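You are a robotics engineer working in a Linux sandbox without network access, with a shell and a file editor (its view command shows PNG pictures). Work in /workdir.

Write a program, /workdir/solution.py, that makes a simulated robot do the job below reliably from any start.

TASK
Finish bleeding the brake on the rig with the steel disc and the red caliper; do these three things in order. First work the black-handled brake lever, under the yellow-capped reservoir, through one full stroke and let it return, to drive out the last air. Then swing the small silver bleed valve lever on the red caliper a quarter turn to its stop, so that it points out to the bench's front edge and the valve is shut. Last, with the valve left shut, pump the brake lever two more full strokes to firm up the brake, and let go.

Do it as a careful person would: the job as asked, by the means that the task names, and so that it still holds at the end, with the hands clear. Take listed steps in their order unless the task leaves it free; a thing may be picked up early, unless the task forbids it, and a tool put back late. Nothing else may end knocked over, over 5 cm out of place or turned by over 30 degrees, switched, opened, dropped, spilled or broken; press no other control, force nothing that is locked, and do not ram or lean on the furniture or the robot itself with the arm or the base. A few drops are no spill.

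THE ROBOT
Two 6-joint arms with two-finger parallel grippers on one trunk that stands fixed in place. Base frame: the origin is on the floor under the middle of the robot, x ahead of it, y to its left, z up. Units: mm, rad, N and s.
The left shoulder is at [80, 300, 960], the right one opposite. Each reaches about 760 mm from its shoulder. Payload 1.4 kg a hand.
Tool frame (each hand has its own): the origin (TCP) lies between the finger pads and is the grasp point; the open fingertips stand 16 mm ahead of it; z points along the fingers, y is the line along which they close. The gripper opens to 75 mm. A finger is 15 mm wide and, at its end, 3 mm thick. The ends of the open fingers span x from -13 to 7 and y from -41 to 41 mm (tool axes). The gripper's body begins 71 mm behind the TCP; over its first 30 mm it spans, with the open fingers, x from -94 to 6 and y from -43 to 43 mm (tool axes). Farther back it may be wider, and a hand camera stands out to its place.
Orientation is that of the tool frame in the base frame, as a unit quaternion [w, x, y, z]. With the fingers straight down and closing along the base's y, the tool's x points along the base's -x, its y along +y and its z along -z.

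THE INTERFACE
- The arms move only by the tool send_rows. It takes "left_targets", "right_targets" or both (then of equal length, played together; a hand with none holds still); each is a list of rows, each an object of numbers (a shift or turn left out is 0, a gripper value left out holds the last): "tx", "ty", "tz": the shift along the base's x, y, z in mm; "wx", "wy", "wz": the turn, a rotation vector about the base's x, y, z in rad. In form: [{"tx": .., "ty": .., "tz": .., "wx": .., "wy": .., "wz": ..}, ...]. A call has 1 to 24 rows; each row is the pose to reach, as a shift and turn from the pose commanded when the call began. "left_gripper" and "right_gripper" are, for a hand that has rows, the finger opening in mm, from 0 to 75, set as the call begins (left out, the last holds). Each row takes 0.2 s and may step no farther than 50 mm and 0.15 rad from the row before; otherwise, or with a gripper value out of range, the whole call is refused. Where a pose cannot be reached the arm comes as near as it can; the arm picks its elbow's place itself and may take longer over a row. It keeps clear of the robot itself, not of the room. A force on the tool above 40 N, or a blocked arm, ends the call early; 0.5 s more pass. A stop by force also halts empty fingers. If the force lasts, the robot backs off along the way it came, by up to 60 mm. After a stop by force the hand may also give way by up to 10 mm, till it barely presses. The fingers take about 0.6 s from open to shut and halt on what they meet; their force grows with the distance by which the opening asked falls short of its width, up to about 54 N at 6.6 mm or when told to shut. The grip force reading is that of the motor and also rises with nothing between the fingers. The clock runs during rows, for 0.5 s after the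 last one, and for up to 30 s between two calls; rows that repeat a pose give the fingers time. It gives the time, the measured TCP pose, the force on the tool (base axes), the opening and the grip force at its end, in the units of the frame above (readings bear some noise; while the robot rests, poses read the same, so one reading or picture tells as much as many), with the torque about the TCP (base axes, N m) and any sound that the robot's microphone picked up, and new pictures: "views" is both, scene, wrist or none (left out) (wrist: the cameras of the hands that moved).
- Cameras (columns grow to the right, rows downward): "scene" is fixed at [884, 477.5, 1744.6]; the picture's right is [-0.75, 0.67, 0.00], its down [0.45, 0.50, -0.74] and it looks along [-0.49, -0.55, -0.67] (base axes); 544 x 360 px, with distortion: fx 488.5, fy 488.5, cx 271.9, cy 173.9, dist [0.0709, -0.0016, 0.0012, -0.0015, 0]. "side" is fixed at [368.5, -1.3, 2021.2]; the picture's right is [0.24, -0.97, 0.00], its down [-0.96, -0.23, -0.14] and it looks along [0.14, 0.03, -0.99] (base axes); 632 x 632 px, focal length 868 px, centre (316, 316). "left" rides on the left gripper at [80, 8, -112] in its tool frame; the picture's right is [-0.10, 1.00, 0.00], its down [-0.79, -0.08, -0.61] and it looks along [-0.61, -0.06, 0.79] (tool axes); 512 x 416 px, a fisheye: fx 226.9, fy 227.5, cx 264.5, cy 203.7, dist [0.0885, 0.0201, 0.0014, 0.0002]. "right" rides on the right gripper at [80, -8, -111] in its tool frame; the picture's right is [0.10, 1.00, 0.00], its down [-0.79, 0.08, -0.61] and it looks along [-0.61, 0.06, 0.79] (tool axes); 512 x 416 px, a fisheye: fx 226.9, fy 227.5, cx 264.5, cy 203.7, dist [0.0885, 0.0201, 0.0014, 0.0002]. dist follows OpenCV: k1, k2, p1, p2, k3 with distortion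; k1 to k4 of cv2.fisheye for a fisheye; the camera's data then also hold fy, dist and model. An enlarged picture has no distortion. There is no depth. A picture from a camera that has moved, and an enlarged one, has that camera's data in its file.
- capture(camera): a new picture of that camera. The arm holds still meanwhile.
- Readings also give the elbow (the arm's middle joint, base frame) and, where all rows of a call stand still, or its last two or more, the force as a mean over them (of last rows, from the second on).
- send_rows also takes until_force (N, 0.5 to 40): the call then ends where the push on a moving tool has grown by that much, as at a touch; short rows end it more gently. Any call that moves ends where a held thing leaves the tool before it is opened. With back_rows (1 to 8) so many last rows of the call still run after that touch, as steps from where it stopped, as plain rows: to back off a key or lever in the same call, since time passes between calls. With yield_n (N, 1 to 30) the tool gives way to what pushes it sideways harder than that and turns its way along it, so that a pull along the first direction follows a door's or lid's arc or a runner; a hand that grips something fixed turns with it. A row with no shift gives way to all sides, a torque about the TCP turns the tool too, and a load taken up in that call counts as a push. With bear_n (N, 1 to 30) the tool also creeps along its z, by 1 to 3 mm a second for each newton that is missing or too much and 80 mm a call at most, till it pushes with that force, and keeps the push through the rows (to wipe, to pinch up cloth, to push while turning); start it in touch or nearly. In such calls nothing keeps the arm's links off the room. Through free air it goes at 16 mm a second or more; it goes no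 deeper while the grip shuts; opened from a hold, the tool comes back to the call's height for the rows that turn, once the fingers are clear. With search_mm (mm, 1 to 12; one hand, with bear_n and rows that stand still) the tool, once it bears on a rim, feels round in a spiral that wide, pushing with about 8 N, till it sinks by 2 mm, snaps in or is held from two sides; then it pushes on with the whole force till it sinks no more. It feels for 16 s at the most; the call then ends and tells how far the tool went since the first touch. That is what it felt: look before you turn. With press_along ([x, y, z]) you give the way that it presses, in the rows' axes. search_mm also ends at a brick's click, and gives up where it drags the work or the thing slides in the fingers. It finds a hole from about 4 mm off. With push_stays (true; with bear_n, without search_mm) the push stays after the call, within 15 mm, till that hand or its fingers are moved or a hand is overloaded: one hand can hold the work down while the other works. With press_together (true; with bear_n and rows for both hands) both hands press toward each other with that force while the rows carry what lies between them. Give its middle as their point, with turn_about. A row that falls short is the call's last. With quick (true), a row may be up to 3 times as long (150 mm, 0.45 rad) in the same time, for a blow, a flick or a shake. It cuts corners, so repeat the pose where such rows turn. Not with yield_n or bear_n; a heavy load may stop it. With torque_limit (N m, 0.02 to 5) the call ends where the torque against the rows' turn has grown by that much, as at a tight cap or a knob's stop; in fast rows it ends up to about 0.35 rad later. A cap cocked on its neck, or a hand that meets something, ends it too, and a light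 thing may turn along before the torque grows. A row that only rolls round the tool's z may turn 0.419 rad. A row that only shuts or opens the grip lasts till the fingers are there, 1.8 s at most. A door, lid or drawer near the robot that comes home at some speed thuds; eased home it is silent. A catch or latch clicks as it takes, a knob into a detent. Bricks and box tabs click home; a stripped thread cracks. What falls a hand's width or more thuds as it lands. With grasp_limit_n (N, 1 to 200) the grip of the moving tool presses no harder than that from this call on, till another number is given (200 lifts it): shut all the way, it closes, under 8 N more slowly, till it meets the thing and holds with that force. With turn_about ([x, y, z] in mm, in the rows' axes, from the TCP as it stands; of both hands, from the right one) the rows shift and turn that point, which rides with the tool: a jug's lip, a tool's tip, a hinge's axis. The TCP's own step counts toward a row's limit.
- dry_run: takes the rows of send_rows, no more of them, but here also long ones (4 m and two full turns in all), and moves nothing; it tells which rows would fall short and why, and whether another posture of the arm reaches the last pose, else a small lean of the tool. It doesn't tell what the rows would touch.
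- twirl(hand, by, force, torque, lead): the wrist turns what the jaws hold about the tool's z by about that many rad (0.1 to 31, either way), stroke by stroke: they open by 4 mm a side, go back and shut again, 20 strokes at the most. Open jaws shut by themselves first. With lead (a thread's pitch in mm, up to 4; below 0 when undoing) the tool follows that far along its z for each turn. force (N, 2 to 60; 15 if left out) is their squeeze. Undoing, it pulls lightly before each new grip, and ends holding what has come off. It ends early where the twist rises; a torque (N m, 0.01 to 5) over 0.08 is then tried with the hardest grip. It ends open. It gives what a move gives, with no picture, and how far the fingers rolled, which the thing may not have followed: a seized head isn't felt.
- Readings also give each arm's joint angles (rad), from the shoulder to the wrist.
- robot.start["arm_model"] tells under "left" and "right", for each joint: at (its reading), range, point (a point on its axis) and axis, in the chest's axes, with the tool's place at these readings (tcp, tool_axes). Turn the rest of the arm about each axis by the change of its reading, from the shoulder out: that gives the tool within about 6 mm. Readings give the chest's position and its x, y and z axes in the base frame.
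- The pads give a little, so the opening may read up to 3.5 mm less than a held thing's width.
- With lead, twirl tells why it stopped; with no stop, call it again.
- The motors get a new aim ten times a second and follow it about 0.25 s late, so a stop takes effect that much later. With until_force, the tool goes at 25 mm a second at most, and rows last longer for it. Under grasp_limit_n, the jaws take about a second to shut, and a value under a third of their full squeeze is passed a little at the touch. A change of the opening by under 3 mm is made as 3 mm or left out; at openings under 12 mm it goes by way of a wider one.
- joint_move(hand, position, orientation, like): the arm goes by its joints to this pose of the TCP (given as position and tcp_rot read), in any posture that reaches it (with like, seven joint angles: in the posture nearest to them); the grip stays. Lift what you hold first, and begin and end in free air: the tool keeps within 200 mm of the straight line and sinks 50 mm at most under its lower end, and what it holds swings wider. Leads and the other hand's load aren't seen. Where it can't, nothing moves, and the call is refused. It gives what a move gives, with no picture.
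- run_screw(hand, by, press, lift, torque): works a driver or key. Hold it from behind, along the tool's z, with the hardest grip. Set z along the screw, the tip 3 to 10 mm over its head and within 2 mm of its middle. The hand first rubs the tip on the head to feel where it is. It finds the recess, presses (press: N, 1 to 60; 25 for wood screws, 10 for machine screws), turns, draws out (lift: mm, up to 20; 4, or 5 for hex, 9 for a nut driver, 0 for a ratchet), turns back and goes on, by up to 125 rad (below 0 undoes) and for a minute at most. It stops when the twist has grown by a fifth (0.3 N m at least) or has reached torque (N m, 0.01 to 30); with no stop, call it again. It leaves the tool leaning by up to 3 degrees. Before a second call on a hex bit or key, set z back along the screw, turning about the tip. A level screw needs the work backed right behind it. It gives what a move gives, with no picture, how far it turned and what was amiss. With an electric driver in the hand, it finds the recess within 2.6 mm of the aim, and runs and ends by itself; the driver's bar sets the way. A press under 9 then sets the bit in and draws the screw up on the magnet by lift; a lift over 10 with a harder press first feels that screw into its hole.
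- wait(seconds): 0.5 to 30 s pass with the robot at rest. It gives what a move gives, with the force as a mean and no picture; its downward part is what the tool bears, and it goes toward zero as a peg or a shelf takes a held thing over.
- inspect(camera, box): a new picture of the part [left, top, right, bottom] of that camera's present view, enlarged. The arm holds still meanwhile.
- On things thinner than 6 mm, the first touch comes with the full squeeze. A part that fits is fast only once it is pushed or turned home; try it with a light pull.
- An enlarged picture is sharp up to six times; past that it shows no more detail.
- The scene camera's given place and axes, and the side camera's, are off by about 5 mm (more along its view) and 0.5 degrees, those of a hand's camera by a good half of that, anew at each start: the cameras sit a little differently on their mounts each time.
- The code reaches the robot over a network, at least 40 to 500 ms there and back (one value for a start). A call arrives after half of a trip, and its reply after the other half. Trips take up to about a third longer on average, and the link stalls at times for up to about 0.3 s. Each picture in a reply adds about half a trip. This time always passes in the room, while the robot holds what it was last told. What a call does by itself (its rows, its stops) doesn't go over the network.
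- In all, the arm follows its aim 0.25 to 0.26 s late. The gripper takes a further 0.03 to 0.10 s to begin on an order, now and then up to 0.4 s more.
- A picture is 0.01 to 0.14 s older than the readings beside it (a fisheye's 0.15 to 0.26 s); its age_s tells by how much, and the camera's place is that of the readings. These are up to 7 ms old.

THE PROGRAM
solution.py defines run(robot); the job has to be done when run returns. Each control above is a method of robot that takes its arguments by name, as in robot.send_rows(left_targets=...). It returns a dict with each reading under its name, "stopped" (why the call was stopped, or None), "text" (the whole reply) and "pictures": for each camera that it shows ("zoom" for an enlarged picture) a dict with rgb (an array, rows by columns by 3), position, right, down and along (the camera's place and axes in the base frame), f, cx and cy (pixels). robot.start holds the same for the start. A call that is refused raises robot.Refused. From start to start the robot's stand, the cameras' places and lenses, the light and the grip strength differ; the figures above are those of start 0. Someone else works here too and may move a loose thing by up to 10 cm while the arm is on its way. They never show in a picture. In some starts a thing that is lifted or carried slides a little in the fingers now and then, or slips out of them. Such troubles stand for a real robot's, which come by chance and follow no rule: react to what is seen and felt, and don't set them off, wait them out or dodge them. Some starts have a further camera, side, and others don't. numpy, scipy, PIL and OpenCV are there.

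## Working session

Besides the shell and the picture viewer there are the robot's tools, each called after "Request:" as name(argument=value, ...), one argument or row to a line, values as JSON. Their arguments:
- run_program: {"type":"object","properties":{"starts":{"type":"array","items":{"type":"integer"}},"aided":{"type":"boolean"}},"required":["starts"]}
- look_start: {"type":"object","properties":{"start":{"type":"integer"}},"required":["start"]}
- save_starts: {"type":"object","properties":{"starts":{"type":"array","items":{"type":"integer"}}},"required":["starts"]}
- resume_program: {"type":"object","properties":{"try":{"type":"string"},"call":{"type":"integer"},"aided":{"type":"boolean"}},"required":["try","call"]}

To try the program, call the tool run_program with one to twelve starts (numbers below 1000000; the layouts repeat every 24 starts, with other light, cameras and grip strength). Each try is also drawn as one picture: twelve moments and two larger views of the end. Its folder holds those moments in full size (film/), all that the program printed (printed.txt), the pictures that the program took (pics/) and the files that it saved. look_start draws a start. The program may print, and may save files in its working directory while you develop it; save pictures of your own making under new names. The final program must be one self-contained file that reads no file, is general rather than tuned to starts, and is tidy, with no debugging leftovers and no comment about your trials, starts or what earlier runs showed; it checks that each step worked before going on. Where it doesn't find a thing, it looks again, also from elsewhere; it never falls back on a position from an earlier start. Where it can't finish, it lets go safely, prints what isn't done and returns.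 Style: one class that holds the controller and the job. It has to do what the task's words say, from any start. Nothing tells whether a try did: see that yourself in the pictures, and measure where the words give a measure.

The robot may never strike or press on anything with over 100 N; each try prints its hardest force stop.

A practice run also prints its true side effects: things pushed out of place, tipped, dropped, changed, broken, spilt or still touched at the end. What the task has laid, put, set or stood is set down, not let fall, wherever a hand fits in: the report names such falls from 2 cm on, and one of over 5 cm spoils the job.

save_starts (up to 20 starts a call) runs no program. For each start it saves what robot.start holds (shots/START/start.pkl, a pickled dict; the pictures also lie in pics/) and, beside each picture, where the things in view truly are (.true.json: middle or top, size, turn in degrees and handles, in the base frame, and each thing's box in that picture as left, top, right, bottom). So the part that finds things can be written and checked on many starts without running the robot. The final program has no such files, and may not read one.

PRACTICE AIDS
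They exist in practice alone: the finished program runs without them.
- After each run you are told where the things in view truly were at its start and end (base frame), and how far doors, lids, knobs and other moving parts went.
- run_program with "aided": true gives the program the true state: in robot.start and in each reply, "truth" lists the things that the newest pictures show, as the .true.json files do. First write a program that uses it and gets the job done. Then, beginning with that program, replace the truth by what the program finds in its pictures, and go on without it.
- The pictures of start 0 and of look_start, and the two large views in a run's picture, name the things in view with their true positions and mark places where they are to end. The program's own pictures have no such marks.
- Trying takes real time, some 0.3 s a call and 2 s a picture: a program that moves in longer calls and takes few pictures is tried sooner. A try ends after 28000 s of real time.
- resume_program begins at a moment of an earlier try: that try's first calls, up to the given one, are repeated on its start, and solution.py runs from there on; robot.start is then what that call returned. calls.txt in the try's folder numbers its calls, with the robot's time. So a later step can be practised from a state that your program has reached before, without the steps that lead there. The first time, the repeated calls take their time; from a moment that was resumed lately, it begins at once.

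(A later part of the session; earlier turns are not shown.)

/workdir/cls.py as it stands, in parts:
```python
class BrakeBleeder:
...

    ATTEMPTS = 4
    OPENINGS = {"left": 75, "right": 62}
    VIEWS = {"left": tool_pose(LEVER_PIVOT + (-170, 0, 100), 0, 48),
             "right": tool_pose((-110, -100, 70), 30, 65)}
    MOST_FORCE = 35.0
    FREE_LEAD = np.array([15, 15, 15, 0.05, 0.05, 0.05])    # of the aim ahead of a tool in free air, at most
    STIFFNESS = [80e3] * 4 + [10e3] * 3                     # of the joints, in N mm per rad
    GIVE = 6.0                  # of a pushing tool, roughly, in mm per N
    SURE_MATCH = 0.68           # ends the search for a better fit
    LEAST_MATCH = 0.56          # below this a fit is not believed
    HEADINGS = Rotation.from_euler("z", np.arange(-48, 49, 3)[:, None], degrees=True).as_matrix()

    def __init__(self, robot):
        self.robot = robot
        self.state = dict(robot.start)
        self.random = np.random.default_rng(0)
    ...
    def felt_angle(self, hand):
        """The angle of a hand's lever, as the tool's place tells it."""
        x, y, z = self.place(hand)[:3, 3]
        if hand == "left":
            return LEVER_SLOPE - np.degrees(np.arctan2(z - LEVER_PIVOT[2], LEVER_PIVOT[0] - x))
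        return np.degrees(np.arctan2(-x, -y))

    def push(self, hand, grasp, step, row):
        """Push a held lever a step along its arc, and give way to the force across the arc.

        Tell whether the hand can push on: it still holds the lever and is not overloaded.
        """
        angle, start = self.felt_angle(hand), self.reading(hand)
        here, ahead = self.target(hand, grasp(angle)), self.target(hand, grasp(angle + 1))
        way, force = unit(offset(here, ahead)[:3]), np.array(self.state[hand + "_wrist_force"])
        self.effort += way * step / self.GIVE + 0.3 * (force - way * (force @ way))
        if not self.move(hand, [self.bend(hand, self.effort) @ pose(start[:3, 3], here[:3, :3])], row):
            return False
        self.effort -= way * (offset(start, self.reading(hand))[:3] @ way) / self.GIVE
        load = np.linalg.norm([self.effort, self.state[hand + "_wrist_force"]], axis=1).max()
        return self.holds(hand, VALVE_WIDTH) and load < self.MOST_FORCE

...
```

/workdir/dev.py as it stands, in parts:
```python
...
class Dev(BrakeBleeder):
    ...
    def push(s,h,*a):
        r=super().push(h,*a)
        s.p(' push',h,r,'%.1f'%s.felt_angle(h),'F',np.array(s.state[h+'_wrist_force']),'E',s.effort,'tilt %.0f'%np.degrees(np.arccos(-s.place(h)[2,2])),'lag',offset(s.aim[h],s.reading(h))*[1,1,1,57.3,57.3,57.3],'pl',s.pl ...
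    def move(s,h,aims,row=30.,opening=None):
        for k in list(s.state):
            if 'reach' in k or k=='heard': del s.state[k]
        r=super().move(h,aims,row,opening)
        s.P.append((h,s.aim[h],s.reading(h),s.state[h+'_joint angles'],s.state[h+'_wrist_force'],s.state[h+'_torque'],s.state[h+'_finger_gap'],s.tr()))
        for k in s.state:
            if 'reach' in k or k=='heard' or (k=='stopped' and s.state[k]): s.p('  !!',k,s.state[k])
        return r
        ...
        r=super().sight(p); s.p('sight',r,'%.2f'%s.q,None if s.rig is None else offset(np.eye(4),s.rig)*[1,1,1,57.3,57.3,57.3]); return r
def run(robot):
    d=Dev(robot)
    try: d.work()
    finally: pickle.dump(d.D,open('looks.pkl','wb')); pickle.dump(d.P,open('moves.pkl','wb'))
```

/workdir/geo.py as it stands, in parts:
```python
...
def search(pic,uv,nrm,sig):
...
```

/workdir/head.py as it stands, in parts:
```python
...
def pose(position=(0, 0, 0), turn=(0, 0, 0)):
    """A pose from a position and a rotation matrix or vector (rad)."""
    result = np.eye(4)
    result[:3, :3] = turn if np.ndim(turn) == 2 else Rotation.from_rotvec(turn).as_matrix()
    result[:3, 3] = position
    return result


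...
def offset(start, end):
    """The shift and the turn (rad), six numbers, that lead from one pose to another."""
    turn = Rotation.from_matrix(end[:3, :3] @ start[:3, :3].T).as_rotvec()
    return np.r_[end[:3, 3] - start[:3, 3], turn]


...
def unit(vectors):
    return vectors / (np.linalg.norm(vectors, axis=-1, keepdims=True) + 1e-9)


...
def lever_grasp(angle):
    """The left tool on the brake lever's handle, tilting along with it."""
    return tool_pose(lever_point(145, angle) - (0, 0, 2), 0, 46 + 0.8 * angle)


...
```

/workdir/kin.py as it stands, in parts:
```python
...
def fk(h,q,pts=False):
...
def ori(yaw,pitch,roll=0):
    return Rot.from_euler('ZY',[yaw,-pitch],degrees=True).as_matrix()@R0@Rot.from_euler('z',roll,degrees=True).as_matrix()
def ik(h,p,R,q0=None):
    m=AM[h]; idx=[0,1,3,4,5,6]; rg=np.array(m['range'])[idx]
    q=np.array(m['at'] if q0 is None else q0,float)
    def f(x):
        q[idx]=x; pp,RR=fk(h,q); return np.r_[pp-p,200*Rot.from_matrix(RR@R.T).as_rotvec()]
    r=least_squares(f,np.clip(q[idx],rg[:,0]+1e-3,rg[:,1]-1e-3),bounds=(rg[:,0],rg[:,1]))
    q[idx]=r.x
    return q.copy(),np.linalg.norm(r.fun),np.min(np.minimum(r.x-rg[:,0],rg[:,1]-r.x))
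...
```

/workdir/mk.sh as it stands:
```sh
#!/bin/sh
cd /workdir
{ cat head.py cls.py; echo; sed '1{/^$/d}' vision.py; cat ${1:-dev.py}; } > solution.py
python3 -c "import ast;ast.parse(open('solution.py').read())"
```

```bash
cd /workdir && for d in runs/011_*; do echo $d; cut -c1-230 $d/log.txt | sed -n 7,26p; done
```

```text
runs/011_start1
t22 settle [ 0.7 -0.3 -1.9 -0.  -0.  -0.2] 1.6s L -0.0 V 90.0 G -0.0
t24 take left True 22.1 57.6 [-168.6  233.7   -8.5] L -0.0 V 90.0 G -0.0
t25  push left True 1.7 F [ 6.1 -3.8  6.4] E [-0.8  0.4 -1.3] tilt 46 lag [ 6.6 -5.   9.4 -1.7 -1.9 -0.3] pl [-169.3  232.5   -9.4] gap 22.1 L 0.2 V 90.0 G -0.0
t26  push left True 2.0 F [ 3.9 -1.4  7. ] E [ 0.1 -0.7 -3.1] tilt 46 lag [ 6.6  0.7 16.8 -1.2 -2.6  0.3] pl [-170.   231.5  -10.1] gap 22.1 L 0.4 V 90.0 G -0.0
t28  push left True 2.5 F [4.1 0.5 7.4] E [ 0.4 -1.1 -4.7] tilt 47 lag [ 9.8  2.2 24.6 -1.7 -4.1  0.5] pl [-170.3  231.1  -11.2] gap 22.1 L 0.7 V 90.0 G -0.0
t28  push left True 3.1 F [ 1.4 -0.8  9.2] E [ 0.7 -1.  -6.2] tilt 47 lag [12.6  0.  32.1 -2.5 -5.8  0.3] pl [-170.4  231.1  -12.9] gap 22.1 L 1.2 V 90.0 G -0.0
t30  push left True 4.0 F [ 2.3 -0.7  9.4] E [ 0.3 -1.2 -7.4] tilt 48 lag [18.2 -0.5 39.5 -3.1 -7.9  0.7] pl [-171.   230.8  -15.1] gap 22.1 L 2.0 V 90.0 G -0.0
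t31  push left True 4.7 F [1.9 1.4 9.6] E [ 0.1 -1.4 -8.8] tilt 48 lag [23.1 -1.2 47.4 -3.7 -9.2  0.9] pl [-171.5  230.5  -16.7] gap 22.1 L 2.5 V 90.0 G -0.0
t32  push left True 5.6 F [ 1.7  0.7 10.5] E [ -0.1  -1.  -10.1] tilt 49 lag [ 28.8  -5.3  54.5  -5.  -11.2   1. ] pl [-171.8  230.7  -18.9] gap 22.1 L 3.3 V 90.0 G -0.0
t33  push left True 6.8 F [ 1.3  1.  11.3] E [ -0.3  -0.8 -11.2] tilt 49 lag [ 33.8  -8.9  60.9  -5.8 -13.    1.2] pl [-172.7  230.8  -21.9] gap 22.1 L 4.3 V 90.0 G -0.0
t34  push left True 8.8 F [ 2.9 -2.3 13.4] E [ -0.6  -0.5 -12. ] tilt 50 lag [ 39.1 -12.   65.4  -6.6 -14.5   1.2] pl [-173.9  231.7  -26.7] gap 22.1 L 5.9 V 90.0 G -0.0
t35  push left True 10.6 F [ 2.2 -0.2 14.4] E [ -0.3  -1.2 -13. ] tilt 52 lag [ 42.6 -11.3  69.8  -6.4 -15.4   1.6] pl [-174.   231.   -31.3] gap 22.1 L 7.7 V 90.0 G -0.0
t36  push left True 12.2 F [ 2.5  1.3 14.5] E [ -0.1  -1.2 -14. ] tilt 53 lag [ 46.1 -13.   76.7  -7.1 -16.6   1.7] pl [-174.4  230.9  -35.4] gap 22.1 L 9.1 V 90.0 G -0.0
t38  push left True 13.8 F [ 1.2  0.8 17. ] E [  0.3  -0.8 -15. ] tilt 55 lag [ 49.5 -17.9  83.   -8.2 -17.7   1.5] pl [-174.6  231.   -39.3] gap 22.1 L 10.5 V 90.0 G -0.0
t39  push left True 15.3 F [ 1.   1.  15.6] E [  0.5  -0.6 -16.1] tilt 56 lag [ 54.1 -22.2  89.1  -9.2 -19.2   1.3] pl [-174.4  231.1  -43.2] gap 22.1 L 11.9 V 90.0 G -0.0
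t40  push left True 16.9 F [ 1.6  0.1 17. ] E [  0.8  -0.3 -17. ] tilt 58 lag [ 58.2 -26.9  95.3 -10.3 -20.8   1.2] pl [-174.3  231.3  -47.3] gap 22.1 L 13.4 V 90.0 G -0.0
t42   !! stopped stopped in row 3 (left hand): the arm was blocked (hand on something outside); the commanded pose is now the measured one
t42  push left False 7.2 F [-4.1  2.4  3.7] E [  1.4  -0.3 -18.7] tilt 63 lag [0. 0. 0. 0. 0. 0.] pl [-166.9  231.3  -23.8] gap 22.1 L 3.7 V 90.0 G -0.0
t43 stroke (False, False) [-169.2  233.1  -10.2] [-7.5  3.9 -0.4] L -0.0 V 90.0 G -0.0
t46 let go L -0.0 V 90.0 G -0.0
runs/011_start3
t21 settle [-0.1 -1.  -0.5 -0.1 -0.1 -0.2] 1.9s L -0.0 V 90.0 G -0.0
t23 take left True 22.0 57.8 [-169.5  231.9   -8.2] L -0.0 V 90.0 G -0.0
t24  push left True 1.6 F [-0.6 -1.   0.2] E [-1.4  0.1 -1.2] tilt 46 lag [ 9.1 -2.7 11.2 -1.6 -2.7 -0.1] pl [-170.2  231.1   -8.9] gap 22.0 L 0.2 V 90.0 G -0.0
t26  push left True 2.0 F [-0.8  0.5  0.2] E [-2.  -0.2 -2.6] tilt 46 lag [15.3 -3.6 20.4 -2.1 -4.9  0.1] pl [-171.2  229.1   -9.9] gap 22.0 L 0.4 V 90.0 G -0.0
t27  push left True 2.5 F [6.  1.5 7.4] E [-2.6 -0.  -4. ] tilt 47 lag [22.5 -4.3 29.5 -3.1 -7.3  0.3] pl [-171.7  228.7  -11. ] gap 22.0 L 0.7 V 90.0 G -0.0
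t28  push left True 3.2 F [7.6 0.3 7.4] E [-1.6  0.4 -5.6] tilt 47 lag [24.4 -7.5 36.8 -3.9 -8.8 -0.1] pl [-172.2  229.   -12.7] gap 22.0 L 1.2 V 90.0 G -0.0
t29  push left True 3.9 F [ 2.6 -0.5  8.6] E [-0.2  0.5 -7.3] tilt 48 lag [24.6 -9.3 43.3 -4.5 -9.6 -0.2] pl [-172.3  229.4  -14.5] gap 22.0 L 1.7 V 90.0 G -0.0
t30  push left True 4.8 F [2.9 0.2 9.6] E [-0.2  0.4 -8.6] tilt 48 lag [ 29.7 -10.7  50.8  -5.  -11.6  -0.1] pl [-172.7  229.3  -16.8] gap 22.0 L 2.4 V 90.0 G -0.0
t32  push left True 6.0 F [1.2 0.9 9.8] E [-0.1  0.4 -9.8] tilt 49 lag [ 34.  -12.7  57.9  -5.6 -13.2   0. ] pl [-173.9  229.3  -19.5] gap 22.0 L 3.4 V 90.0 G -0.0
t33  push left True 7.6 F [ 1.1  1.1 10. ] E [ -0.4   0.7 -10.7] tilt 49 lag [ 40.  -15.8  63.5  -6.5 -14.8   0.1] pl [-175.5  229.5  -23.5] gap 22.0 L 4.6 V 90.0 G -0.0
t34  push left True 9.3 F [ 2.7  0.8 11. ] E [ -0.6   1.  -11.7] tilt 51 lag [ 46.  -19.4  68.7  -7.2 -16.5   0.1] pl [-176.4  229.4  -27.8] gap 22.0 L 6.2 V 90.0 G -0.0
t36  push left True 10.8 F [ 2.6 -1.4 12.7] E [ -0.3   1.3 -12.7] tilt 52 lag [ 50.  -21.1  75.3  -8.  -17.8   0.2] pl [-177.1  230.8  -31.6] gap 22.0 L 7.7 V 90.0 G -0.0
t37  push left True 12.3 F [ 1.7 -1.4 13.2] E [  0.1   0.8 -13.8] tilt 53 lag [ 54.5 -21.4  81.8  -8.2 -19.3   0.3] pl [-177.3  231.6  -35.5] gap 22.0 L 9.0 V 90.0 G -0.0
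t38  push left True 13.9 F [ 3.1 -0.7 13.9] E [  0.3   0.4 -14.8] tilt 55 lag [ 58.7 -23.1  88.2  -8.4 -20.8   0.7] pl [-178.   230.5  -39.5] gap 22.0 L 10.6 V 90.0 G -0.0
t39  push left True 15.2 F [ 1.6 -1.2 14.8] E [  1.1   0.2 -15.9] tilt 56 lag [ 61.9 -23.   94.9  -8.9 -21.8   0.8] pl [-178.4  230.8  -42.9] gap 22.0 L 11.8 V 90.0 G -0.0
t41   !! stopped stopped in row 3 (left hand): the arm was blocked (hand on something outside); the commanded pose is now the measured one
t41  push left False 4.8 F [-7.3  2.9  3.6] E [  1.5  -0.1 -17.6] tilt 63 lag [0. 0. 0. 0. 0. 0.] pl [-172.6  230.8  -16.7] gap 22.0 L 2.7 V 90.0 G -0.0
t42 stroke (False, False) [-169.5  231.4  -10.3] [-7.   1.8  0.7] L -0.0 V 90.0 G -0.0
t46 let go L -0.0 V 90.0 G -0.0
t49 look left 0.84 True err [-1.3 -8.9 11.  -0.4 -2.  -1.2] pl [-200.7  238.3   39.1] L -0.0 V 90.0 G -0.0
```

```bash
cd /workdir && python3 - <<'E'
from kin import *
np.set_printoptions(precision=2,suppress=True,linewidth=200)
for ly in (65,165):
  for z in (1085,1030):
    for t in (10,20,30,40,50,60):
        q,e,m=ik('left',np.array([478,ly,z]),ori(0,t)); p,R,P=fk('left',q,True)
        print(ly,z,t,q,'%.0f'%e,'wrist->tcp',p-P[4])
import pickle
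for r in ('011_start1','011_start3','010_start3'):
  P=pickle.load(open('runs/%s/moves.pkl'%r,'rb'))
  best=[]
  for h,aim,rd,q,F,T,gap,tr in P:
    if h=='left' and gap<35 and not np.allclose(aim,rd):
        qa,e,m=ik(h,aim[:3,3],aim[:3,:3],q); qr,_,_=ik(h,rd[:3,3],rd[:3,:3],q)
        best.append((abs(qa-qr).max(),qa-qr,qa,np.linalg.norm(aim[:3,3]-rd[:3,3]),np.linalg.norm(Rot.from_matrix(aim[:3,:3]@rd[:3,:3].T).as_rotvec())))
  for b in sorted(best,key=lambda b:-b[0])[:4]: print(r,*b)
E
grep -h -o "turned to[^;]*" /dev/null; python3 - <<'E'
import json,glob
S=set()
for i in range(40):
    for f in glob.glob('/workdir/shots/%d/pics/*scene*.true.json'%i)+glob.glob('/workdir/shots/%d/*scene*.true.json'%i):
        T=json.load(open(f)); T=T if isinstance(T,list) else T.get('things',T)
        for t in T:
            if t['name']=='brake lever': S.add(tuple(t['middle']))
print(S)
E
```

```text
65 1085 10 [0.49 0.72 0.   0.51 1.54 1.65 0.49] 56 wrist->tcp [  43.08  -31.89 -238.63]
65 1085 20 [0.53 0.74 0.   0.43 1.54 1.74 0.49] 32 wrist->tcp [  61.22  -26.14 -235.34]
65 1085 30 [0.56 0.77 0.   0.35 1.54 1.84 0.49] 8 wrist->tcp [  79.04  -21.05 -230.  ]
65 1085 40 [0.6  0.51 0.   0.85 1.18 1.94 0.48] 0 wrist->tcp [ 108.06  -23.67 -216.43]
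65 1085 50 [0.64 0.32 0.   1.22 0.84 2.04 0.44] 0 wrist->tcp [ 140.36  -30.32 -193.94]
65 1085 60 [0.67 0.18 0.   1.51 0.52 2.14 0.38] 0 wrist->tcp [ 168.67  -36.97 -165.11]
65 1030 10 [0.5  0.82 0.   0.51 1.54 1.65 0.49] 32 wrist->tcp [  23.01  -20.71 -242.62]
65 1030 20 [0.53 0.84 0.   0.43 1.54 1.74 0.5 ] 8 wrist->tcp [  41.65  -15.07 -240.55]
65 1030 30 [0.56 0.61 0.   0.85 1.22 1.84 0.5 ] 0 wrist->tcp [  72.56  -17.24 -232.46]
65 1030 40 [0.6  0.42 0.   1.21 0.9  1.94 0.48] 0 wrist->tcp [ 108.06  -23.67 -216.43]
65 1030 50 [0.64 0.28 0.   1.49 0.61 2.04 0.44] 0 wrist->tcp [ 140.36  -30.32 -193.94]
65 1030 60 [0.67 0.18 0.   1.73 0.3  2.14 0.38] 0 wrist->tcp [ 168.67  -36.97 -165.11]
165 1085 10 [0.3  0.6  0.   0.67 1.54 1.62 0.29] 41 wrist->tcp [  35.61  -15.91 -241.25]
165 1085 20 [0.32 0.62 0.   0.6  1.54 1.68 0.3 ] 14 wrist->tcp [  51.5   -11.88 -238.6 ]
165 1085 30 [0.35 0.47 0.   0.84 1.33 1.74 0.3 ] 0 wrist->tcp [  78.27  -11.94 -231.  ]
165 1085 40 [0.37 0.26 0.   1.22 1.   1.81 0.29] 0 wrist->tcp [ 115.63  -16.54 -213.93]
165 1085 50 [0.4  0.09 0.   1.51 0.71 1.87 0.27] 0 wrist->tcp [ 149.49  -21.25 -190.39]
165 1085 60 [ 0.43 -0.03  0.    1.76  0.41  1.94  0.22] 0 wrist->tcp [ 178.86  -25.86 -160.86]
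165 1030 10 [0.3  0.7  0.   0.67 1.54 1.62 0.3 ] 15 wrist->tcp [  11.59   -8.19 -243.97]
165 1030 20 [0.32 0.58 0.   0.86 1.37 1.68 0.31] 0 wrist->tcp [  38.45   -7.6  -241.22]
165 1030 30 [0.35 0.37 0.   1.22 1.05 1.74 0.3 ] 0 wrist->tcp [  78.27  -11.94 -231.  ]
165 1030 40 [0.37 0.21 0.   1.5  0.77 1.81 0.29] 0 wrist->tcp [ 115.63  -16.54 -213.93]
165 1030 50 [0.4  0.07 0.   1.75 0.49 1.87 0.27] 0 wrist->tcp [ 149.49  -21.25 -190.39]
165 1030 60 [ 0.43 -0.03  0.    1.97  0.19  1.94  0.22] 0 wrist->tcp [ 178.86  -25.86 -160.86]
011_start1 0.24231114400871173 [ 0.    0.09  0.    0.08  0.24 -0.07  0.03] [0.63 0.33 0.   1.66 0.73 2.01 0.45] 114.87968755497307 0.4054989226293668
011_start1 0.22860565920349596 [ 0.    0.08  0.    0.08  0.23 -0.05  0.02] [0.63 0.32 0.   1.63 0.76 2.02 0.45] 106.44534461332506 0.37859768095485197
011_start1 0.2169188552681458 [ 0.01  0.08  0.    0.08  0.22 -0.06  0.03] [0.63 0.33 0.   1.6  0.77 2.   0.46] 106.51969046357144 0.37314421152051486
011_start1 0.2129344724268447 [ 0.    0.07  0.    0.08  0.21 -0.05  0.01] [0.62 0.33 0.   1.56 0.82 2.01 0.46] 99.93297526178739 0.360873921450291
011_start3 0.2676445955825568 [ 0.01  0.07  0.    0.09  0.27 -0.01  0.01] [0.44 0.01 0.   1.99 0.58 1.89 0.23] 116.67499139952918 0.4184503205324581
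011_start3 0.26512371802299617 [ 0.01  0.07  0.    0.07  0.27 -0.01  0.01] [0.43 0.02 0.   1.94 0.6  1.88 0.23] 108.15916718205732 0.3980649738347509
011_start3 0.25184425646443664 [ 0.    0.07  0.    0.09  0.25 -0.02  0.  ] [0.43 0.02 0.   1.96 0.6  1.88 0.23] 115.58511462423999 0.4115752129254695
011_start3 0.24736915279483224 [ 0.    0.06  0.    0.08  0.25  0.   -0.  ] [0.42 0.04 0.   1.85 0.7  1.89 0.23] 103.08301535463875 0.3828959287982356
010_start3 0.1556414328508029 [-0.01  0.13  0.    0.06  0.16 -0.04  0.05] [ 0.44  0.    0.    2.42 -0.28  1.94  0.22] 113.30726289699027 0.33468898269927844
010_start3 0.1483253351784405 [-0.01  0.12  0.    0.06  0.15 -0.05  0.06] [ 0.45  0.    0.    2.42 -0.29  1.94  0.23] 109.9762624253191 0.3195068910043344
010_start3 0.1408372990612953 [-0.01  0.12  0.    0.05  0.14 -0.03  0.05] [ 0.45 -0.02  0.    2.35 -0.17  1.94  0.23] 98.91448092158507 0.2948564588569122
010_start3 0.13217622159199408 [-0.01  0.12  0.    0.06  0.13 -0.03  0.06] [ 0.45 -0.01  0.    2.39 -0.25  1.94  0.22] 101.49623768104782 0.29321779373906287Traceback (most recent call last):
  File "<stdin>", line 7, in <module>
KeyError: 'middle'
```

```bash
cd /workdir && python3 - <<'E'
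import glob,re
import numpy as np
# vertical force reading at true lever angle 10..14 and >=19, per run
for d in sorted(glob.glob('runs/0*')):
    try: L=open(d+'/log.txt').read().split('\n')
    except: continue
    A=[]
    for l in L:
        if 'push left' in l:
            m=re.search(r'F \[(.*?)\]',l); t=re.search(r' L (\S+)',l)
            if m and t and t.group(1)!='None':
                F=[float(x) for x in m.group(1).split()]; A.append((float(t.group(1)),*F))
    if len(A)>5:
        A=np.array(A); m=(A[:,0]>3)&(A[:,0]<21.5)
        s=np.radians(16-A[:,0]); N=A[:,1]*np.sin(s)+A[:,3]*np.cos(s)
        if m.sum()>3:
            k=np.polyfit(A[m,0],N[m],1); print(d,'normal at 0/22: %.1f %.1f'%(k[1],np.polyval(k,22)),'Fx at 22 %.1f'%np.polyval(np.polyfit(A[m,0],A[m,1],1),22))
E
```

```text
runs/009_start0 normal at 0/22: 6.4 15.0 Fx at 22 -12.9
runs/009_start1 normal at 0/22: 6.9 19.7 Fx at 22 -14.9
runs/009_start3 normal at 0/22: 5.2 19.8 Fx at 22 -18.1
runs/010_start3 normal at 0/22: 5.4 20.1 Fx at 22 -18.9
runs/011_start1 normal at 0/22: 6.2 25.5 Fx at 22 3.4
runs/011_start3 normal at 0/22: 5.3 24.1 Fx at 22 5.2
```

```bash
cd /workdir && python3 - <<'E'
c=open('cls.py').read()
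c=c.replace('''        way, force = unit(offset(here, ahead)[:3]), np.array(self.state[hand + "_wrist_force"])
        self.effort += way * step / self.GIVE + 0.3 * (force - way * (force @ way))
''','''        way, force = unit(offset(here, ahead)[:3]), np.array(self.state[hand + "_wrist_force"])
        line = unit(way + 0.25 * here[:3, 2])
        self.effort += line * step / self.GIVE + 0.3 * (force - line * (force @ line))
''').replace("self.effort -= way * (offset","self.effort -= line * (offset").replace("GIVE = 6.0","GIVE = 5.0")
open('cls.py','w').write(c)
h=open('head.py').read()
h=h.replace("46 + 0.8 * angle","46 - 0.3 * angle")
open('head.py','w').write(h)
d=open('dev.py').read()
d=d.replace("def run(robot):\n    d=Dev(robot)","""class Exp(Dev):
    MOST_FORCE=60
    def stroke(s):
        s.effort=np.zeros(3); rest=s.aim['left']
        while s.push('left',lever_grasp,10 if s.felt_angle('left')<20 else 5,5): pass
        s.move('left',[pose((0,0,6))@rest],8)
        return True,False
    def pump(s,n):
        if n==1: super().pump(n)
    def swing(s):
        s.effort=np.zeros(3)
        while s.push('right',valve_grasp,10 if s.felt_angle('right')<82 else 5,5): pass
        return True
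def run(robot):
    d=Exp(robot)""")
open('exp.py','w').write(d)
E
./mk.sh exp.py
```

```text
(no output)
```

Request:
run_program(
  starts=[1],
  aided=true,
)

```text
start 1: the program ran to its end; ended at 130 s after 105 calls; force stops 0; side effects: none; picture: runs/012_start1/film.png
truly, at the start (base frame, mm): brake lever middle [544.0, 65.0, 1066.0], turned to -0.0 degrees (shut 0.0, open 22.0); bleed valve lever middle [650.0, -208.0, 1090.0], turned to 90.0 degrees (shut 0.0, open 90.0); sleeved wire middle [480.0, 250.0, 863.0], turned 90.0 degrees; tarnished points cover middle [530.0, 330.0, 873.0], turned 90.0 degrees; locating dowel middle [570.0, -470.0, 894.0], slid to 0.0 (shut 0.0, open 10.0); crankcase cover middle [570.0, -470.0, 875.0], turned 90.0 degrees; brake fluid cup middle [650.0, 170.0, 895.0], turned 90.0 degrees; bolt middle [606.0, 511.0, 866.0], turned -147.0 degrees; cordless heat gun middle [689.0, 328.0, 890.0], turned 90.0 degrees; brake bleeding rig gauge needle middle [627.0, -73.0, 913.0], turned to -0.0 degrees (shut 0.0, open 270.0); drill drawer middle [600.0, 500.0, 724.0], slid to 0.0 (shut 0.0, open 340.0); rubber mallet middle [750.0, -460.0, 889.0], turned 90.0 degrees; polishing mop middle [650.0, 511.0, 1040.0], turned to 0.0 degrees (shut 0.0, open 360.0); heat gun switch middle [762.0, 290.0, 943.0], turned to -0.0 degrees (shut 0.0, open 56.0); polisher switch middle [567.0, 700.0, 898.0], turned to -0.0 degrees (shut 0.0, open 56.0); brake fluid reservoir middle [685.0, 15.0, 1085.0], slid to -0.0 (shut 0.0, open 0.0)
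truly, at the end (base frame, mm): brake lever middle [544.0, 65.0, 1066.0], turned to -0.0 degrees (shut 0.0, open 22.0); bleed valve lever middle [612.0, -170.0, 1090.0], turned to 0.0 degrees (shut 0.0, open 90.0); sleeved wire middle [480.0, 250.0, 863.0], turned 90.0 degrees; tarnished points cover middle [530.0, 330.0, 873.0], turned 90.0 degrees; polishing mop middle [650.0, 511.0, 1040.0], turned to 0.0 degrees (shut 0.0, open 360.0); locating dowel middle [570.0, -470.0, 894.0], slid to 0.0 (shut 0.0, open 10.0); crankcase cover middle [570.0, -470.0, 875.0], turned 90.0 degrees; brake fluid reservoir cap middle [685.0, 15.0, 1120.0], turned 90.0 degrees; brake bleeding rig gauge needle middle [627.0, -73.0, 913.0], turned to -0.0 degrees (shut 0.0, open 270.0); brake fluid reservoir middle [685.0, 15.0, 1085.0], slid to -0.0 (shut 0.0, open 0.0); brake fluid cup middle [650.0, 170.0, 895.0], turned 90.0 degrees; air box lid middle [632.0, -635.0, 1201.0], turned to -0.0 degrees (shut 0.0, open 100.0)
truly, parts that move: brake lever turns from 0 (shut) to 22 (open) degrees: -0 at the start, -0 to 22 on the way, -0 at the end; bleed valve lever turns from 0 (shut) to 90 (open) degrees: 90 at the start, -0 to 90 on the way, 0 at the end; locating dowel slides from 0 (shut) to 10 (open) mm: 0 at the start, 0 to 0 on the way, 0 at the end; brake bleeding rig gauge needle turns from 0 (shut) to 270 (open) degrees: -0 at the start, -0 to -0 on the way, -0 at the end; drill drawer slides from 0 (shut) to 340 (open) mm: 0 at the start, 0 to 0 on the way, 0 at the end; polishing mop turns from 0 (shut) to 360 (open) degrees: 0 at the start, 0 to 0 on the way, 0 at the end; heat gun switch turns from 0 (shut) to 56 (open) degrees: -0 at the start, -0 to -0 on the way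, -0 at the end; polisher switch turns from 0 (shut) to 56 (open) degrees: -0 at the start, -0 to -0 on the way, -0 at the end
The brake is bled and its valve is shut.
```

```bash
cd /workdir && cut -c1-200 runs/012_start1/log.txt | grep -v -e settle -e look | sed 's/ G .*//; s/push //'; cat > lags.py <<'E'
import pickle,sys
from kin import *
np.set_printoptions(precision=2,suppress=True,linewidth=200)
P=pickle.load(open('runs/%s/moves.pkl'%sys.argv[1],'rb'))
for H in ('left','right'):
  best=[]
  for h,aim,rd,q,F,T,gap,tr in P:
    if h==H and gap<35 and not np.allclose(aim,rd):
        qa,e,m=ik(h,aim[:3,3],aim[:3,:3],q); qr,_,_=ik(h,rd[:3,3],rd[:3,:3],q)
        best.append((round(abs(qa-qr).max(),3),qa-qr,qa,round(np.linalg.norm(aim[:3,3]-rd[:3,3])),round(np.linalg.norm(Rot.from_matrix(aim[:3,:3]@rd[:3,:3].T).as_rotvec()),2),tr))
  for b in sorted(best,key=lambda b:-b[0])[:3]: print(H,*b)
E
python3 lags.py 012_start1
```

```text
t0 sight True 0.89 [ 646.8 -171.  1090.6    0.     0.    -0.2]
t22 take left True 22.1 57.6 [-168.5  233.7   -8.2] L -0.0 V 90.0
t23  left True 1.1 F [ 2.  -1.5  3.7] E [-0.7 -0.2 -2. ] tilt 45 lag [ 5.9 -1.7 12.5 -1.3 -2.6  0.2] pl [-170.   232.3   -7.8] gap 22.1 L -0.0 V 90.0
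t25  left True 1.4 F [-4.7  5.  -0.3] E [-0.3 -0.6 -3.8] tilt 45 lag [ 9.8 -0.2 21.  -1.7 -4.3  0.3] pl [-170.4  231.5   -8.5] gap 22.1 L 0.1 V 90.0
t26  left True 1.5 F [ 2.9 -2.5  7.8] E [-1.8  0.9 -5.7] tilt 45 lag [21.8 -9.2 33.6 -4.4 -8.1  0.3] pl [-170.5  232.8   -8.6] gap 22.1 L 0.1 V 90.0
t27  left True 1.7 F [0.6 1.4 5.9] E [-1.2  0.1 -7.6] tilt 45 lag [23.9 -9.1 41.5 -4.5 -9.6  0.5] pl [-170.7  231.6   -9.2] gap 22.1 L 0.1 V 90.0
t28  left True 2.5 F [0.8 1.  8.4] E [-1.2  0.5 -9.2] tilt 45 lag [ 29.1 -11.8  49.2  -5.6 -11.7   0.6] pl [-171.2  232.5  -11.1] gap 22.1 L 0.7 V 90.0
t29  left True 3.7 F [ 1.7 -2.  10. ] E [ -1.2   0.9 -10.7] tilt 45 lag [ 33.  -14.7  55.2  -6.4 -13.1   0.8] pl [-172.1  234.1  -13.9] gap 22.1 L 1.8 V 90.0
t30  left True 5.6 F [ 2.5 -1.7 12. ] E [ -0.8   0.3 -11.7] tilt 44 lag [ 34.8 -13.8  58.   -6.1 -14.1   0.9] pl [-173.1  234.3  -18.7] gap 22.1 L 3.8 V 90.0
t31  left True 7.1 F [ 0.8 -0.6 13.8] E [ -0.1  -0.2 -12.9] tilt 44 lag [ 34.3 -13.   62.3  -5.7 -14.6   1. ] pl [-174.2  233.5  -22.5] gap 22.1 L 5.3 V 90.0
t32  left True 8.4 F [-0.3 -0.4 13.7] E [  0.3  -0.4 -14.3] tilt 44 lag [ 37.2 -12.3  67.2  -5.9 -15.5   1.1] pl [-174.4  233.9  -25.8] gap 22.1 L 6.7 V 90.0
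t33  left True 10.0 F [-4.2  2.4 11.2] E [  0.3  -0.5 -15.4] tilt 43 lag [ 40.  -13.6  71.6  -6.2 -16.5   1.2] pl [-175.4  233.9  -29.7] gap 22.1 L 8.2 V 90.0
t34  left True 11.7 F [-2.  -0.3 13.9] E [ -0.7   0.2 -16.7] tilt 43 lag [ 49.  -19.4  75.7  -7.5 -19.1   1.1] pl [-176.2  234.7  -33.9] gap 22.1 L 9.9 V 90.0
t36  left True 13.2 F [ 0.4 -0.2 15.5] E [ -0.9   0.1 -17.9] tilt 42 lag [ 54.1 -21.5  79.7  -7.8 -20.6   1.2] pl [-176.7  234.6  -37.8] gap 22.1 L 11.6 V 90.0
t36  left True 15.2 F [-0.1 -1.9 17.9] E [ -0.2   0.1 -18.8] tilt 42 lag [ 54.1 -22.3  81.9  -7.9 -20.9   1. ] pl [-177.3  234.7  -42.8] gap 22.1 L 13.3 V 90.0
t37  left True 16.5 F [-2.1  0.8 17.8] E [  0.6  -0.5 -20. ] tilt 42 lag [ 53.5 -20.6  85.9  -7.4 -21.    1.1] pl [-177.4  234.1  -46.3] gap 22.1 L 14.9 V 90.0
t38  left True 18.7 F [-2.9 -0.8 18.9] E [  0.8  -0.2 -20.9] tilt 41 lag [ 55.3 -22.5  87.5  -7.9 -21.7   0.8] pl [-178.1  235.   -51.9] gap 22.1 L 16.4 V 90.0
t39  left True 20.3 F [-2.2 -0.9 20.5] E [  1.1  -0.5 -22. ] tilt 41 lag [ 57.5 -23.1  90.9  -7.7 -22.2   0.6] pl [-178.2  234.9  -56.1] gap 22.1 L 18.1 V 90.0
t40  left True 21.7 F [-5.4 -0.1 18.5] E [  1.7  -0.7 -22.2] tilt 40 lag [ 55.  -21.7  91.   -7.  -21.5   0.7] pl [-177.7  234.4  -59.7] gap 22.1 L 18.2 V 90.0
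t41  left True 22.6 F [-2.5 -0.6 21.3] E [  1.4  -0.8 -22.8] tilt 40 lag [ 57.1 -21.7  92.9  -7.3 -22.3   0.7] pl [-177.8  234.3  -62.2] gap 22.1 L 19.1 V 90.0
t42  left True 23.3 F [-7.3  2.3 19.4] E [  2.2  -0.9 -23.3] tilt 40 lag [ 54.7 -21.   94.3  -6.9 -21.7   0.6] pl [-177.3  234.2  -63.9] gap 22.1 L 19.6 V 90.0
t43  left True 24.1 F [-4.6  0.4 21.4] E [  1.6  -0.2 -24. ] tilt 40 lag [ 60.2 -26.3  96.7  -8.  -23.2   0.3] pl [-177.8  234.5  -65.9] gap 22.1 L 20.3 V 90.0
t44   !! heard thud
t44  left True 25.2 F [-6.6  2.5 20.2] E [  1.9  -0.1 -24.4] tilt 39 lag [ 60.5 -28.   96.7  -8.2 -23.2   0.3] pl [-177.5  234.3  -68.8] gap 22.1 L 21.5 V 90.0
t44  left True 25.7 F [-5.5 -0.6 21.7] E [  1.7   0.6 -25.2] tilt 39 lag [ 63.6 -32.5  99.2  -9.1 -24.3   0.1] pl [-177.3  234.8  -70.2] gap 22.1 L 22.0 V 90.0
t45  left True 25.8 F [-1.2 -4.1 28.3] E [  2.1   0.5 -26.1] tilt 39 lag [ 64.1 -32.7 102.3  -9.1 -24.8  -0.1] pl [-177.3  234.9  -70.4] gap 22.1 L 22.0 V 90.0
t46  left True 25.8 F [-5.8 -0.7 25.4] E [  4.1  -0.8 -26.6] tilt 39 lag [ 54.6 -25.6 104.2  -7.5 -22.5   0.1] pl [-176.9  234.3  -70.3] gap 22.1 L 22.0 V 90.0
t47  left True 25.8 F [-6.3 -1.3 26.9] E [  4.7  -1.  -27.4] tilt 39 lag [ 53.9 -25.  107.1  -7.5 -22.7   0. ] pl [-176.9  234.2  -70.4] gap 22.1 L 22.0 V 90.0
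t48  left True 25.8 F [-7.1 -0.3 27.5] E [  5.2  -1.4 -28.3] tilt 39 lag [ 53.8 -23.8 110.   -7.3 -22.9   0. ] pl [-176.8  234.   -70.4] gap 22.1 L 22.0 V 90.0
t49  left True 25.9 F [-8.1  0.7 28.1] E [  5.6  -1.4 -29.2] tilt 39 lag [ 55.1 -24.3 113.   -7.5 -23.3  -0. ] pl [-176.8  234.   -70.5] gap 22.1 L 22.0 V 90.0
t50  left True 26.0 F [-9.2  1.7 27.6] E [  5.7  -1.2 -30.2] tilt 39 lag [ 57.4 -26.6 115.7  -8.  -24.1  -0.2] pl [-176.9  234.2  -70.8] gap 22.1 L 22.0 V 90.0
t51   !! stopped stopped in row 2 (left hand): the arm was blocked (hand on something outside); the commanded pose is now the measured one
t51  left False 10.4 F [-7.3  5.2  7.3] E [  5.5  -0.7 -31.3] tilt 45 lag [0. 0. 0. 0. 0. 0.] pl [-172.7  232.5  -31. ] gap 22.2 L 8.8 V 90.0
t56 let go L -0.0 V 90.0
t58 seen lever 0.8 L -0.0 V 90.0
t65 seen valve 2.4 L -0.0 V 90.0
t81 take right True 15.8 57.4 [-25.1 -65.6  -4.1] L -0.0 V 70.7
t83  right True 26.7 F [10.8 -2.   3.3] E [-2.2 -2.1 -0.1] tilt 85 lag [ 0.9  1.1  1.1  0.8 -0.7  0.9] pl [-32.5 -64.5  -2.6] gap 15.7 L -0.0 V 65.3
t84  right True 29.5 F [13.5 -2.8  1.6] E [-2.1  0.   0.8] tilt 85 lag [ 6.2 -4.7 -4.6  0.4  0.1 -0.9] pl [-35.2 -62.3  -1.8] gap 15.6 L -0.0 V 63.6
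t85  right True 30.8 F [13.6 -5.1  0.6] E [-1.8  2.8  1.1] tilt 85 lag [ 11.1 -15.7  -8.    0.2   0.1  -3.2] pl [-36.2 -60.8  -1.5] gap 15.6 L -0.0 V 62.8
t87  right True 32.2 F [ 8.3 -7.3 -0.4] E [-1.6  5.2  1.2] tilt 85 lag [ 15.8 -26.2  -8.9  -0.4  -0.2  -5.2] pl [-37.4 -59.3  -1.2] gap 15.5 L -0.0 V 61.9
t88  right True 34.4 F [12.6 -8.9  0.2] E [-2.4  6.5  1. ] tilt 85 lag [ 21.  -33.3  -8.1  -0.9  -1.3  -7. ] pl [-39.3 -57.4  -1. ] gap 15.5 L -0.0 V 60.4
t89  right True 36.9 F [12.2 -9.6  1.2] E [-2.5  8.3  0.9] tilt 85 lag [ 25.7 -41.1  -7.9  -1.   -1.8  -8.5] pl [-41.5 -55.2  -1. ] gap 15.5 L -0.0 V 58.5
t90  right True 39.9 F [  9.8 -11.9  -0.8] E [-2.5 10.   1.2] tilt 85 lag [ 30.1 -48.2  -9.   -1.4  -1.5 -10.3] pl [-43.8 -52.4  -0.4] gap 15.5 L -0.0 V 55.7
t91  right True 43.3 F [  9.  -12.8  -0.3] E [-2.9 11.1  0.8] tilt 85 lag [ 34.5 -55.1  -6.7  -1.9  -2.5 -11.8] pl [-46.9 -49.8   0. ] gap 15.4 L -0.0 V 52.9
t92  right True 47.4 F [ 10.9 -13.5   0.4] E [-3.2 12.1  0.6] tilt 85 lag [ 38.8 -60.3  -4.7  -2.1  -3.1 -13.7] pl [-50.4 -46.3   0.8] gap 15.4 L -0.0 V 49.1
t94  right True 52.0 F [  9.3 -13.3   0.9] E [-2.8 13.3  0.6] tilt 85 lag [ 41.4 -66.2  -4.7  -2.1  -3.  -15.1] pl [-54.1 -42.3   1.4] gap 15.4 L -0.0 V 44.8
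t95  right True 56.9 F [  8.1 -14.8   1.1] E [-2.2 14.5  0.8] tilt 84 lag [ 43.9 -71.9  -5.9  -2.4  -2.3 -16.4] pl [-57.5 -37.6   2.3] gap 15.4 L -0.0 V 40.0
t96  right True 62.2 F [  8.9 -15.8   1. ] E [-1.6 15.5  1. ] tilt 84 lag [ 45.4 -77.5  -8.2  -2.7  -1.8 -17.6] pl [-60.9 -32.1   3.5] gap 15.4 L -0.0 V 35.0
t97  right True 68.2 F [  9.9 -15.9   0.8] E [-0.3 16.4  1.2] tilt 84 lag [ 45.1 -82.6 -11.8  -2.9  -0.7 -19.1] pl [-64.2 -25.7   4.5] gap 15.4 L -0.0 V 29.1
t98  right True 73.7 F [  7.9 -16.7  -0.1] E [ 2.  17.3  1.4] tilt 84 lag [ 42.6 -87.3 -17.1  -3.2   0.8 -19.2] pl [-66.5 -19.4   5.2] gap 15.4 L -0.0 V 23.2
t100  right True 79.7 F [  6.1 -17.1  -0.3] E [ 4.2 17.9  1.2] tilt 84 lag [ 40.1 -91.5 -20.2  -3.7   1.9 -20.3] pl [-68.3 -12.4   5.6] gap 15.4 L -0.0 V 17.3
t101  right True 85.8 F [  7.3 -16.1   0.1] E [ 6.4 18.3  1.1] tilt 85 lag [ 36.2 -95.5 -23.1  -4.2   2.5 -21. ] pl [-69.9  -5.1   5.8] gap 15.4 L -0.0 V 11.1
t102  right True 90.7 F [  2.1 -16.   -2.4] E [ 9.3 17.5  1. ] tilt 85 lag [ 27.9 -92.7 -27.5  -4.8   3.4 -19.6] pl [-70.4   0.9   5.4] gap 15.4 L -0.0 V 5.4
t103  right True 94.7 F [ -0.7 -16.8  -1.4] E [11.1 17.1  0.2] tilt 85 lag [ 23.  -93.4 -20.9  -5.    2.6 -19.3] pl [-70.    5.7   4.5] gap 15.4 L -0.0 V 1.3
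t104  right True 95.9 F [-12.3 -18.6  -3.2] E [12.7 17.3 -0.3] tilt 85 lag [ 18.7 -96.7 -16.6  -5.3   2.5 -20.4] pl [-69.6   7.2   3.6] gap 15.4 L -0.0 V 0.1
t105  right True 96.9 F [-10.4 -20.5  -0.5] E [11.5 18.5 -1.4] tilt 85 lag [  22.4 -105.9   -3.8   -5.3    0.4  -22.2] pl [-69.8   8.5   2.6] gap 15.4 L -0.0 V -0.0
t106  right True 97.3 F [-11.9 -22.4  -1.3] E [11.2 19.6 -1.6] tilt 85 lag [  26.  -112.5   -0.2   -5.6   -0.2  -23.3] pl [-69.9   8.9   2.7] gap 15.4 L -0.0 V -0.0
t107  right True 98.1 F [ -9.7 -21.9   0.9] E [10.6 20.7 -2.2] tilt 85 lag [  30.3 -119.     5.6   -5.7   -1.3  -24.9] pl [-70.    9.9   2.7] gap 15.4 L -0.0 V -0.0
t108  right True 98.4 F [ -9.6 -24.5   0.4] E [10.7 21.6 -2. ] tilt 85 lag [  32.8 -124.1    3.6   -6.    -1.   -26. ] pl [-70.1  10.3   2.8] gap 15.4 L -0.0 V -0.0
t109  right True 98.7 F [-11.2 -24.6   0.3] E [11.2 22.4 -2. ] tilt 85 lag [  34.8 -128.6    2.9   -6.2   -0.9  -26.9] pl [-70.1  10.7   2.8] gap 15.4 L -0.0 V -0.0
t110  right True 99.1 F [-10.1 -27.2   0.8] E [11.3 23.4 -2.1] tilt 85 lag [  37.7 -133.5    3.3   -6.4   -1.   -28.1] pl [-70.2  11.2   2.9] gap 15.4 L -0.0 V -0.0
t111  right True 99.4 F [-14.  -28.3  -1.3] E [12.  24.1 -2. ] tilt 85 lag [  39.3 -137.1    1.2   -6.7   -0.7  -28.9] pl [-70.1  11.6   2.9] gap 15.4 L -0.0 V -0.0
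t112  right True 99.8 F [-10.  -27.4   1.3] E [11.9 25.1 -2.6] tilt 84 lag [  43.4 -142.7    6.9   -6.9   -1.7  -30.1] pl [-70.1  12.1   2.7] gap 15.4 L -0.0 V -0.0
t113  right True 100.0 F [-14.4 -30.4  -0.3] E [12.7 25.7 -2.3] tilt 84 lag [  44.4 -146.3    2.8   -7.3   -1.   -31. ] pl [-70.   12.4   2.7] gap 15.4 L -0.0 V -0.0
t114  right True 100.4 F [-10.1 -28.1   2. ] E [12.8 26.7 -2.6] tilt 84 lag [  47.5 -150.7    5.7   -7.3   -1.6  -32. ] pl [-70.2  12.9   2.8] gap 15.4 L -0.0 V -0.0
t115  right True 100.6 F [-11.3 -29.5   0.9] E [13.8 27.3 -2.1] tilt 84 lag [  48.  -153.5   -0.7   -7.8   -0.4  -32.7] pl [-70.3  13.1   3.2] gap 15.4 L -0.0 V -0.0
t116  right True 100.7 F [-11.8 -28.8   1.3] E [14.7 27.9 -2. ] tilt 84 lag [  49.4 -156.2   -3.1   -8.     0.   -33.3] pl [-70.2  13.3   3.3] gap 15.4 L -0.0 V -0.0
t116  right True 101.1 F [-13.3 -31.7  -1.3] E [15.4 28.6 -1.8] tilt 84 lag [  51.1 -159.5   -7.    -8.4    0.6  -34.2] pl [-70.3  13.8   3.2] gap 15.4 L -0.0 V -0.0
t118  right True 101.4 F [-13.2 -32.1   1.7] E [16.1 29.3 -2.4] tilt 84 lag [  53.2 -162.7   -1.6   -8.3   -0.4  -34.9] pl [-70.3  14.2   2.9] gap 15.4 L -0.0 V -0.0
t119   !! stopped stopped in row 2 (right hand): the arm was blocked (hand on something outside); the commanded pose is now the measured one
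t119  right False 90.3 F [-2.3 -5.   0.6] E [17. 30. -2.] tilt 84 lag [0. 0. 0. 0. 0. 0.] pl [-68.7   0.4   2.6] gap 15.6 L -0.0 V -0.0
t123 let go L -0.0 V 0.0
t126 seen valve 90.5 L -0.0 V 0.0
left 0.203 [-0.02  0.15  0.    0.1   0.2  -0.09  0.01] [0.54 0.61 0.   1.31 1.15 1.83 0.51] 125 0.46 L 22.0 V 90.0 G -0.0
left 0.201 [-0.01  0.11  0.    0.08  0.2  -0.08  0.01] [0.57 0.54 0.   1.22 1.19 1.86 0.51] 101 0.39 L 13.3 V 90.0 G -0.0
left 0.201 [-0.02  0.14  0.    0.1   0.2  -0.09  0.01] [0.55 0.6  0.   1.3  1.15 1.83 0.51] 122 0.45 L 22.0 V 90.0 G -0.0
right 0.447 [ 0.17  0.06  0.   -0.03 -0.08 -0.45  0.11] [ 0.55  0.2   0.    1.86 -0.48  1.46  0.15] 171 0.63 L -0.0 V -0.0 G -0.0
right 0.436 [ 0.16  0.05  0.   -0.03 -0.08 -0.44  0.11] [ 0.54  0.2   0.    1.86 -0.49  1.47  0.14] 168 0.61 L -0.0 V -0.0 G -0.0
right 0.424 [ 0.16  0.05  0.   -0.03 -0.07 -0.42  0.11] [ 0.54  0.2   0.    1.87 -0.48  1.48  0.14] 164 0.6 L -0.0 V -0.0 G -0.0
```

```bash
cd /workdir && ls runs; for d in runs/007_* runs/008_*; do echo $d; grep -i "left" $d/log.txt | grep " F " | sed -n '6p;9p;12p' | cut -c1-190; done 2>&1 | head -60
```

```text
003_start16
004_start16
005_start16
006_start0
006_start1
006_start10
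006_start14
006_start2
006_start20
006_start7
006_start8
007_start16
008_start0
008_start1
008_start2
008_start3
008_start4
008_start5
009_start0
009_start1
009_start3
010_start3
011_start1
011_start3
012_start1
runs/007_start16
runs/008_start0
runs/008_start1
runs/008_start2
runs/008_start3
runs/008_start4
runs/008_start5
```

```bash
cd /workdir && sed -n 8,24p runs/008_start2/log.txt | cut -c1-200; sed -n 1,30p runs/006_start7/log.txt | cut -c1-200; ls runs/006_start7
```

```text
t25 take left True 22.2 49.7 [-169.1  235.8   -7.6] L -0.0 V 90.0 G -0.0
t25  turn 0.0 F [-3.  1.  0.] lag [-1.8  0.4  0.3  0.2 -0.1  0.1] pl [-169.1  235.8   -7.6] gap 22.2 L -0.0 V 90.0 G -0.0
t26  turn 0.4 F [ 4.6 -2.9  5.6] lag [ 0.9 -0.2  7.1 -0.  -0.8 -0.1] pl [-169.7  235.2   -8.6] gap 22.2 L 0.5 V 90.0 G -0.0
t27  turn 1.8 F [ 3.1 -1.1  7.8] lag [ 1.9  0.4 15.5 -0.  -1.7 -0.1] pl [-171.2  233.6  -11.8] gap 22.2 L 1.6 V 90.0 G -0.0
t28  turn 3.7 F [ 0.8 -2.4  8.7] lag [ 3.9  2.6 21.1 -0.2 -2.8  0. ] pl [-171.5  235.   -16.6] gap 22.2 L 3.6 V 90.0 G -0.0
t29  turn 5.3 F [3.  0.3 8.4] lag [ 4.9  3.8 26.9 -0.2 -3.5 -0.1] pl [-173.8  233.   -20.2] gap 22.2 L 5.3 V 90.0 G -0.0
t30  turn 7.4 F [ 0.5 -0.2  9.8] lag [ 4.8  3.  32.  -0.3 -4.8 -0. ] pl [-174.9  233.2  -25.5] gap 22.2 L 7.4 V 90.0 G -0.0
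t31  turn 9.0 F [-2.5  0.7 10.1] lag [ 6.2  3.9 37.7 -0.3 -5.2 -0. ] pl [-175.3  233.5  -29.5] gap 22.2 L 8.9 V 90.0 G -0.0
t32  turn 10.5 F [-3.6  1.3  9.7] lag [ 7.4  4.  43.3 -0.3 -5.8  0.2] pl [-176.2  233.   -33.3] gap 22.2 L 10.5 V 90.0 G -0.0
t34  turn 12.3 F [-3.8  2.  12.1] lag [ 9.   4.5 48.3 -0.4 -6.8  0.3] pl [-176.6  233.2  -38. ] gap 22.2 L 12.3 V 90.0 G -0.0
t35  turn 14.3 F [-8.2  4.8 10.3] lag [ 9.9  4.1 53.4 -0.4 -7.9  0.4] pl [-177.1  233.3  -43.1] gap 22.2 L 14.4 V 90.0 G -0.0
t36  turn 16.4 F [-6.7  0.9 13.2] lag [11.4  2.9 59.5 -0.6 -8.9  0.6] pl [-177.1  234.4  -48.4] gap 22.2 L 16.5 V 90.0 G -0.0
t37  turn 18.6 F [-8.2  2.9 14.5] lag [13.5  4.4 65.5 -0.9 -9.6  1.1] pl [-177.   234.4  -54. ] gap 22.2 L 18.9 V 90.0 G -0.0
t38   !! heard thud
t38  turn 21.5 F [-11.5   6.6  16.2] lag [ 14.6   3.1  70.8  -1.6 -10.5   1.5] pl [-177.1  233.7  -61.7] gap 22.2 L 22.0 V 90.0 G -0.0
t40  turn 23.2 F [-11.8   4.1  17.7] lag [ 16.   -0.3  78.4  -2.2 -11.7   1.5] pl [-176.6  234.5  -65.9] gap 22.2 L 22.0 V 90.0 G -0.0
t40 turned left True L 22.0 V 90.0 G -0.0
calls.txt
data_512.pkl
film
film.png
pics
printed.txt
solution.pysed: can't read runs/006_start7/log.txt: No such file or directory
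```

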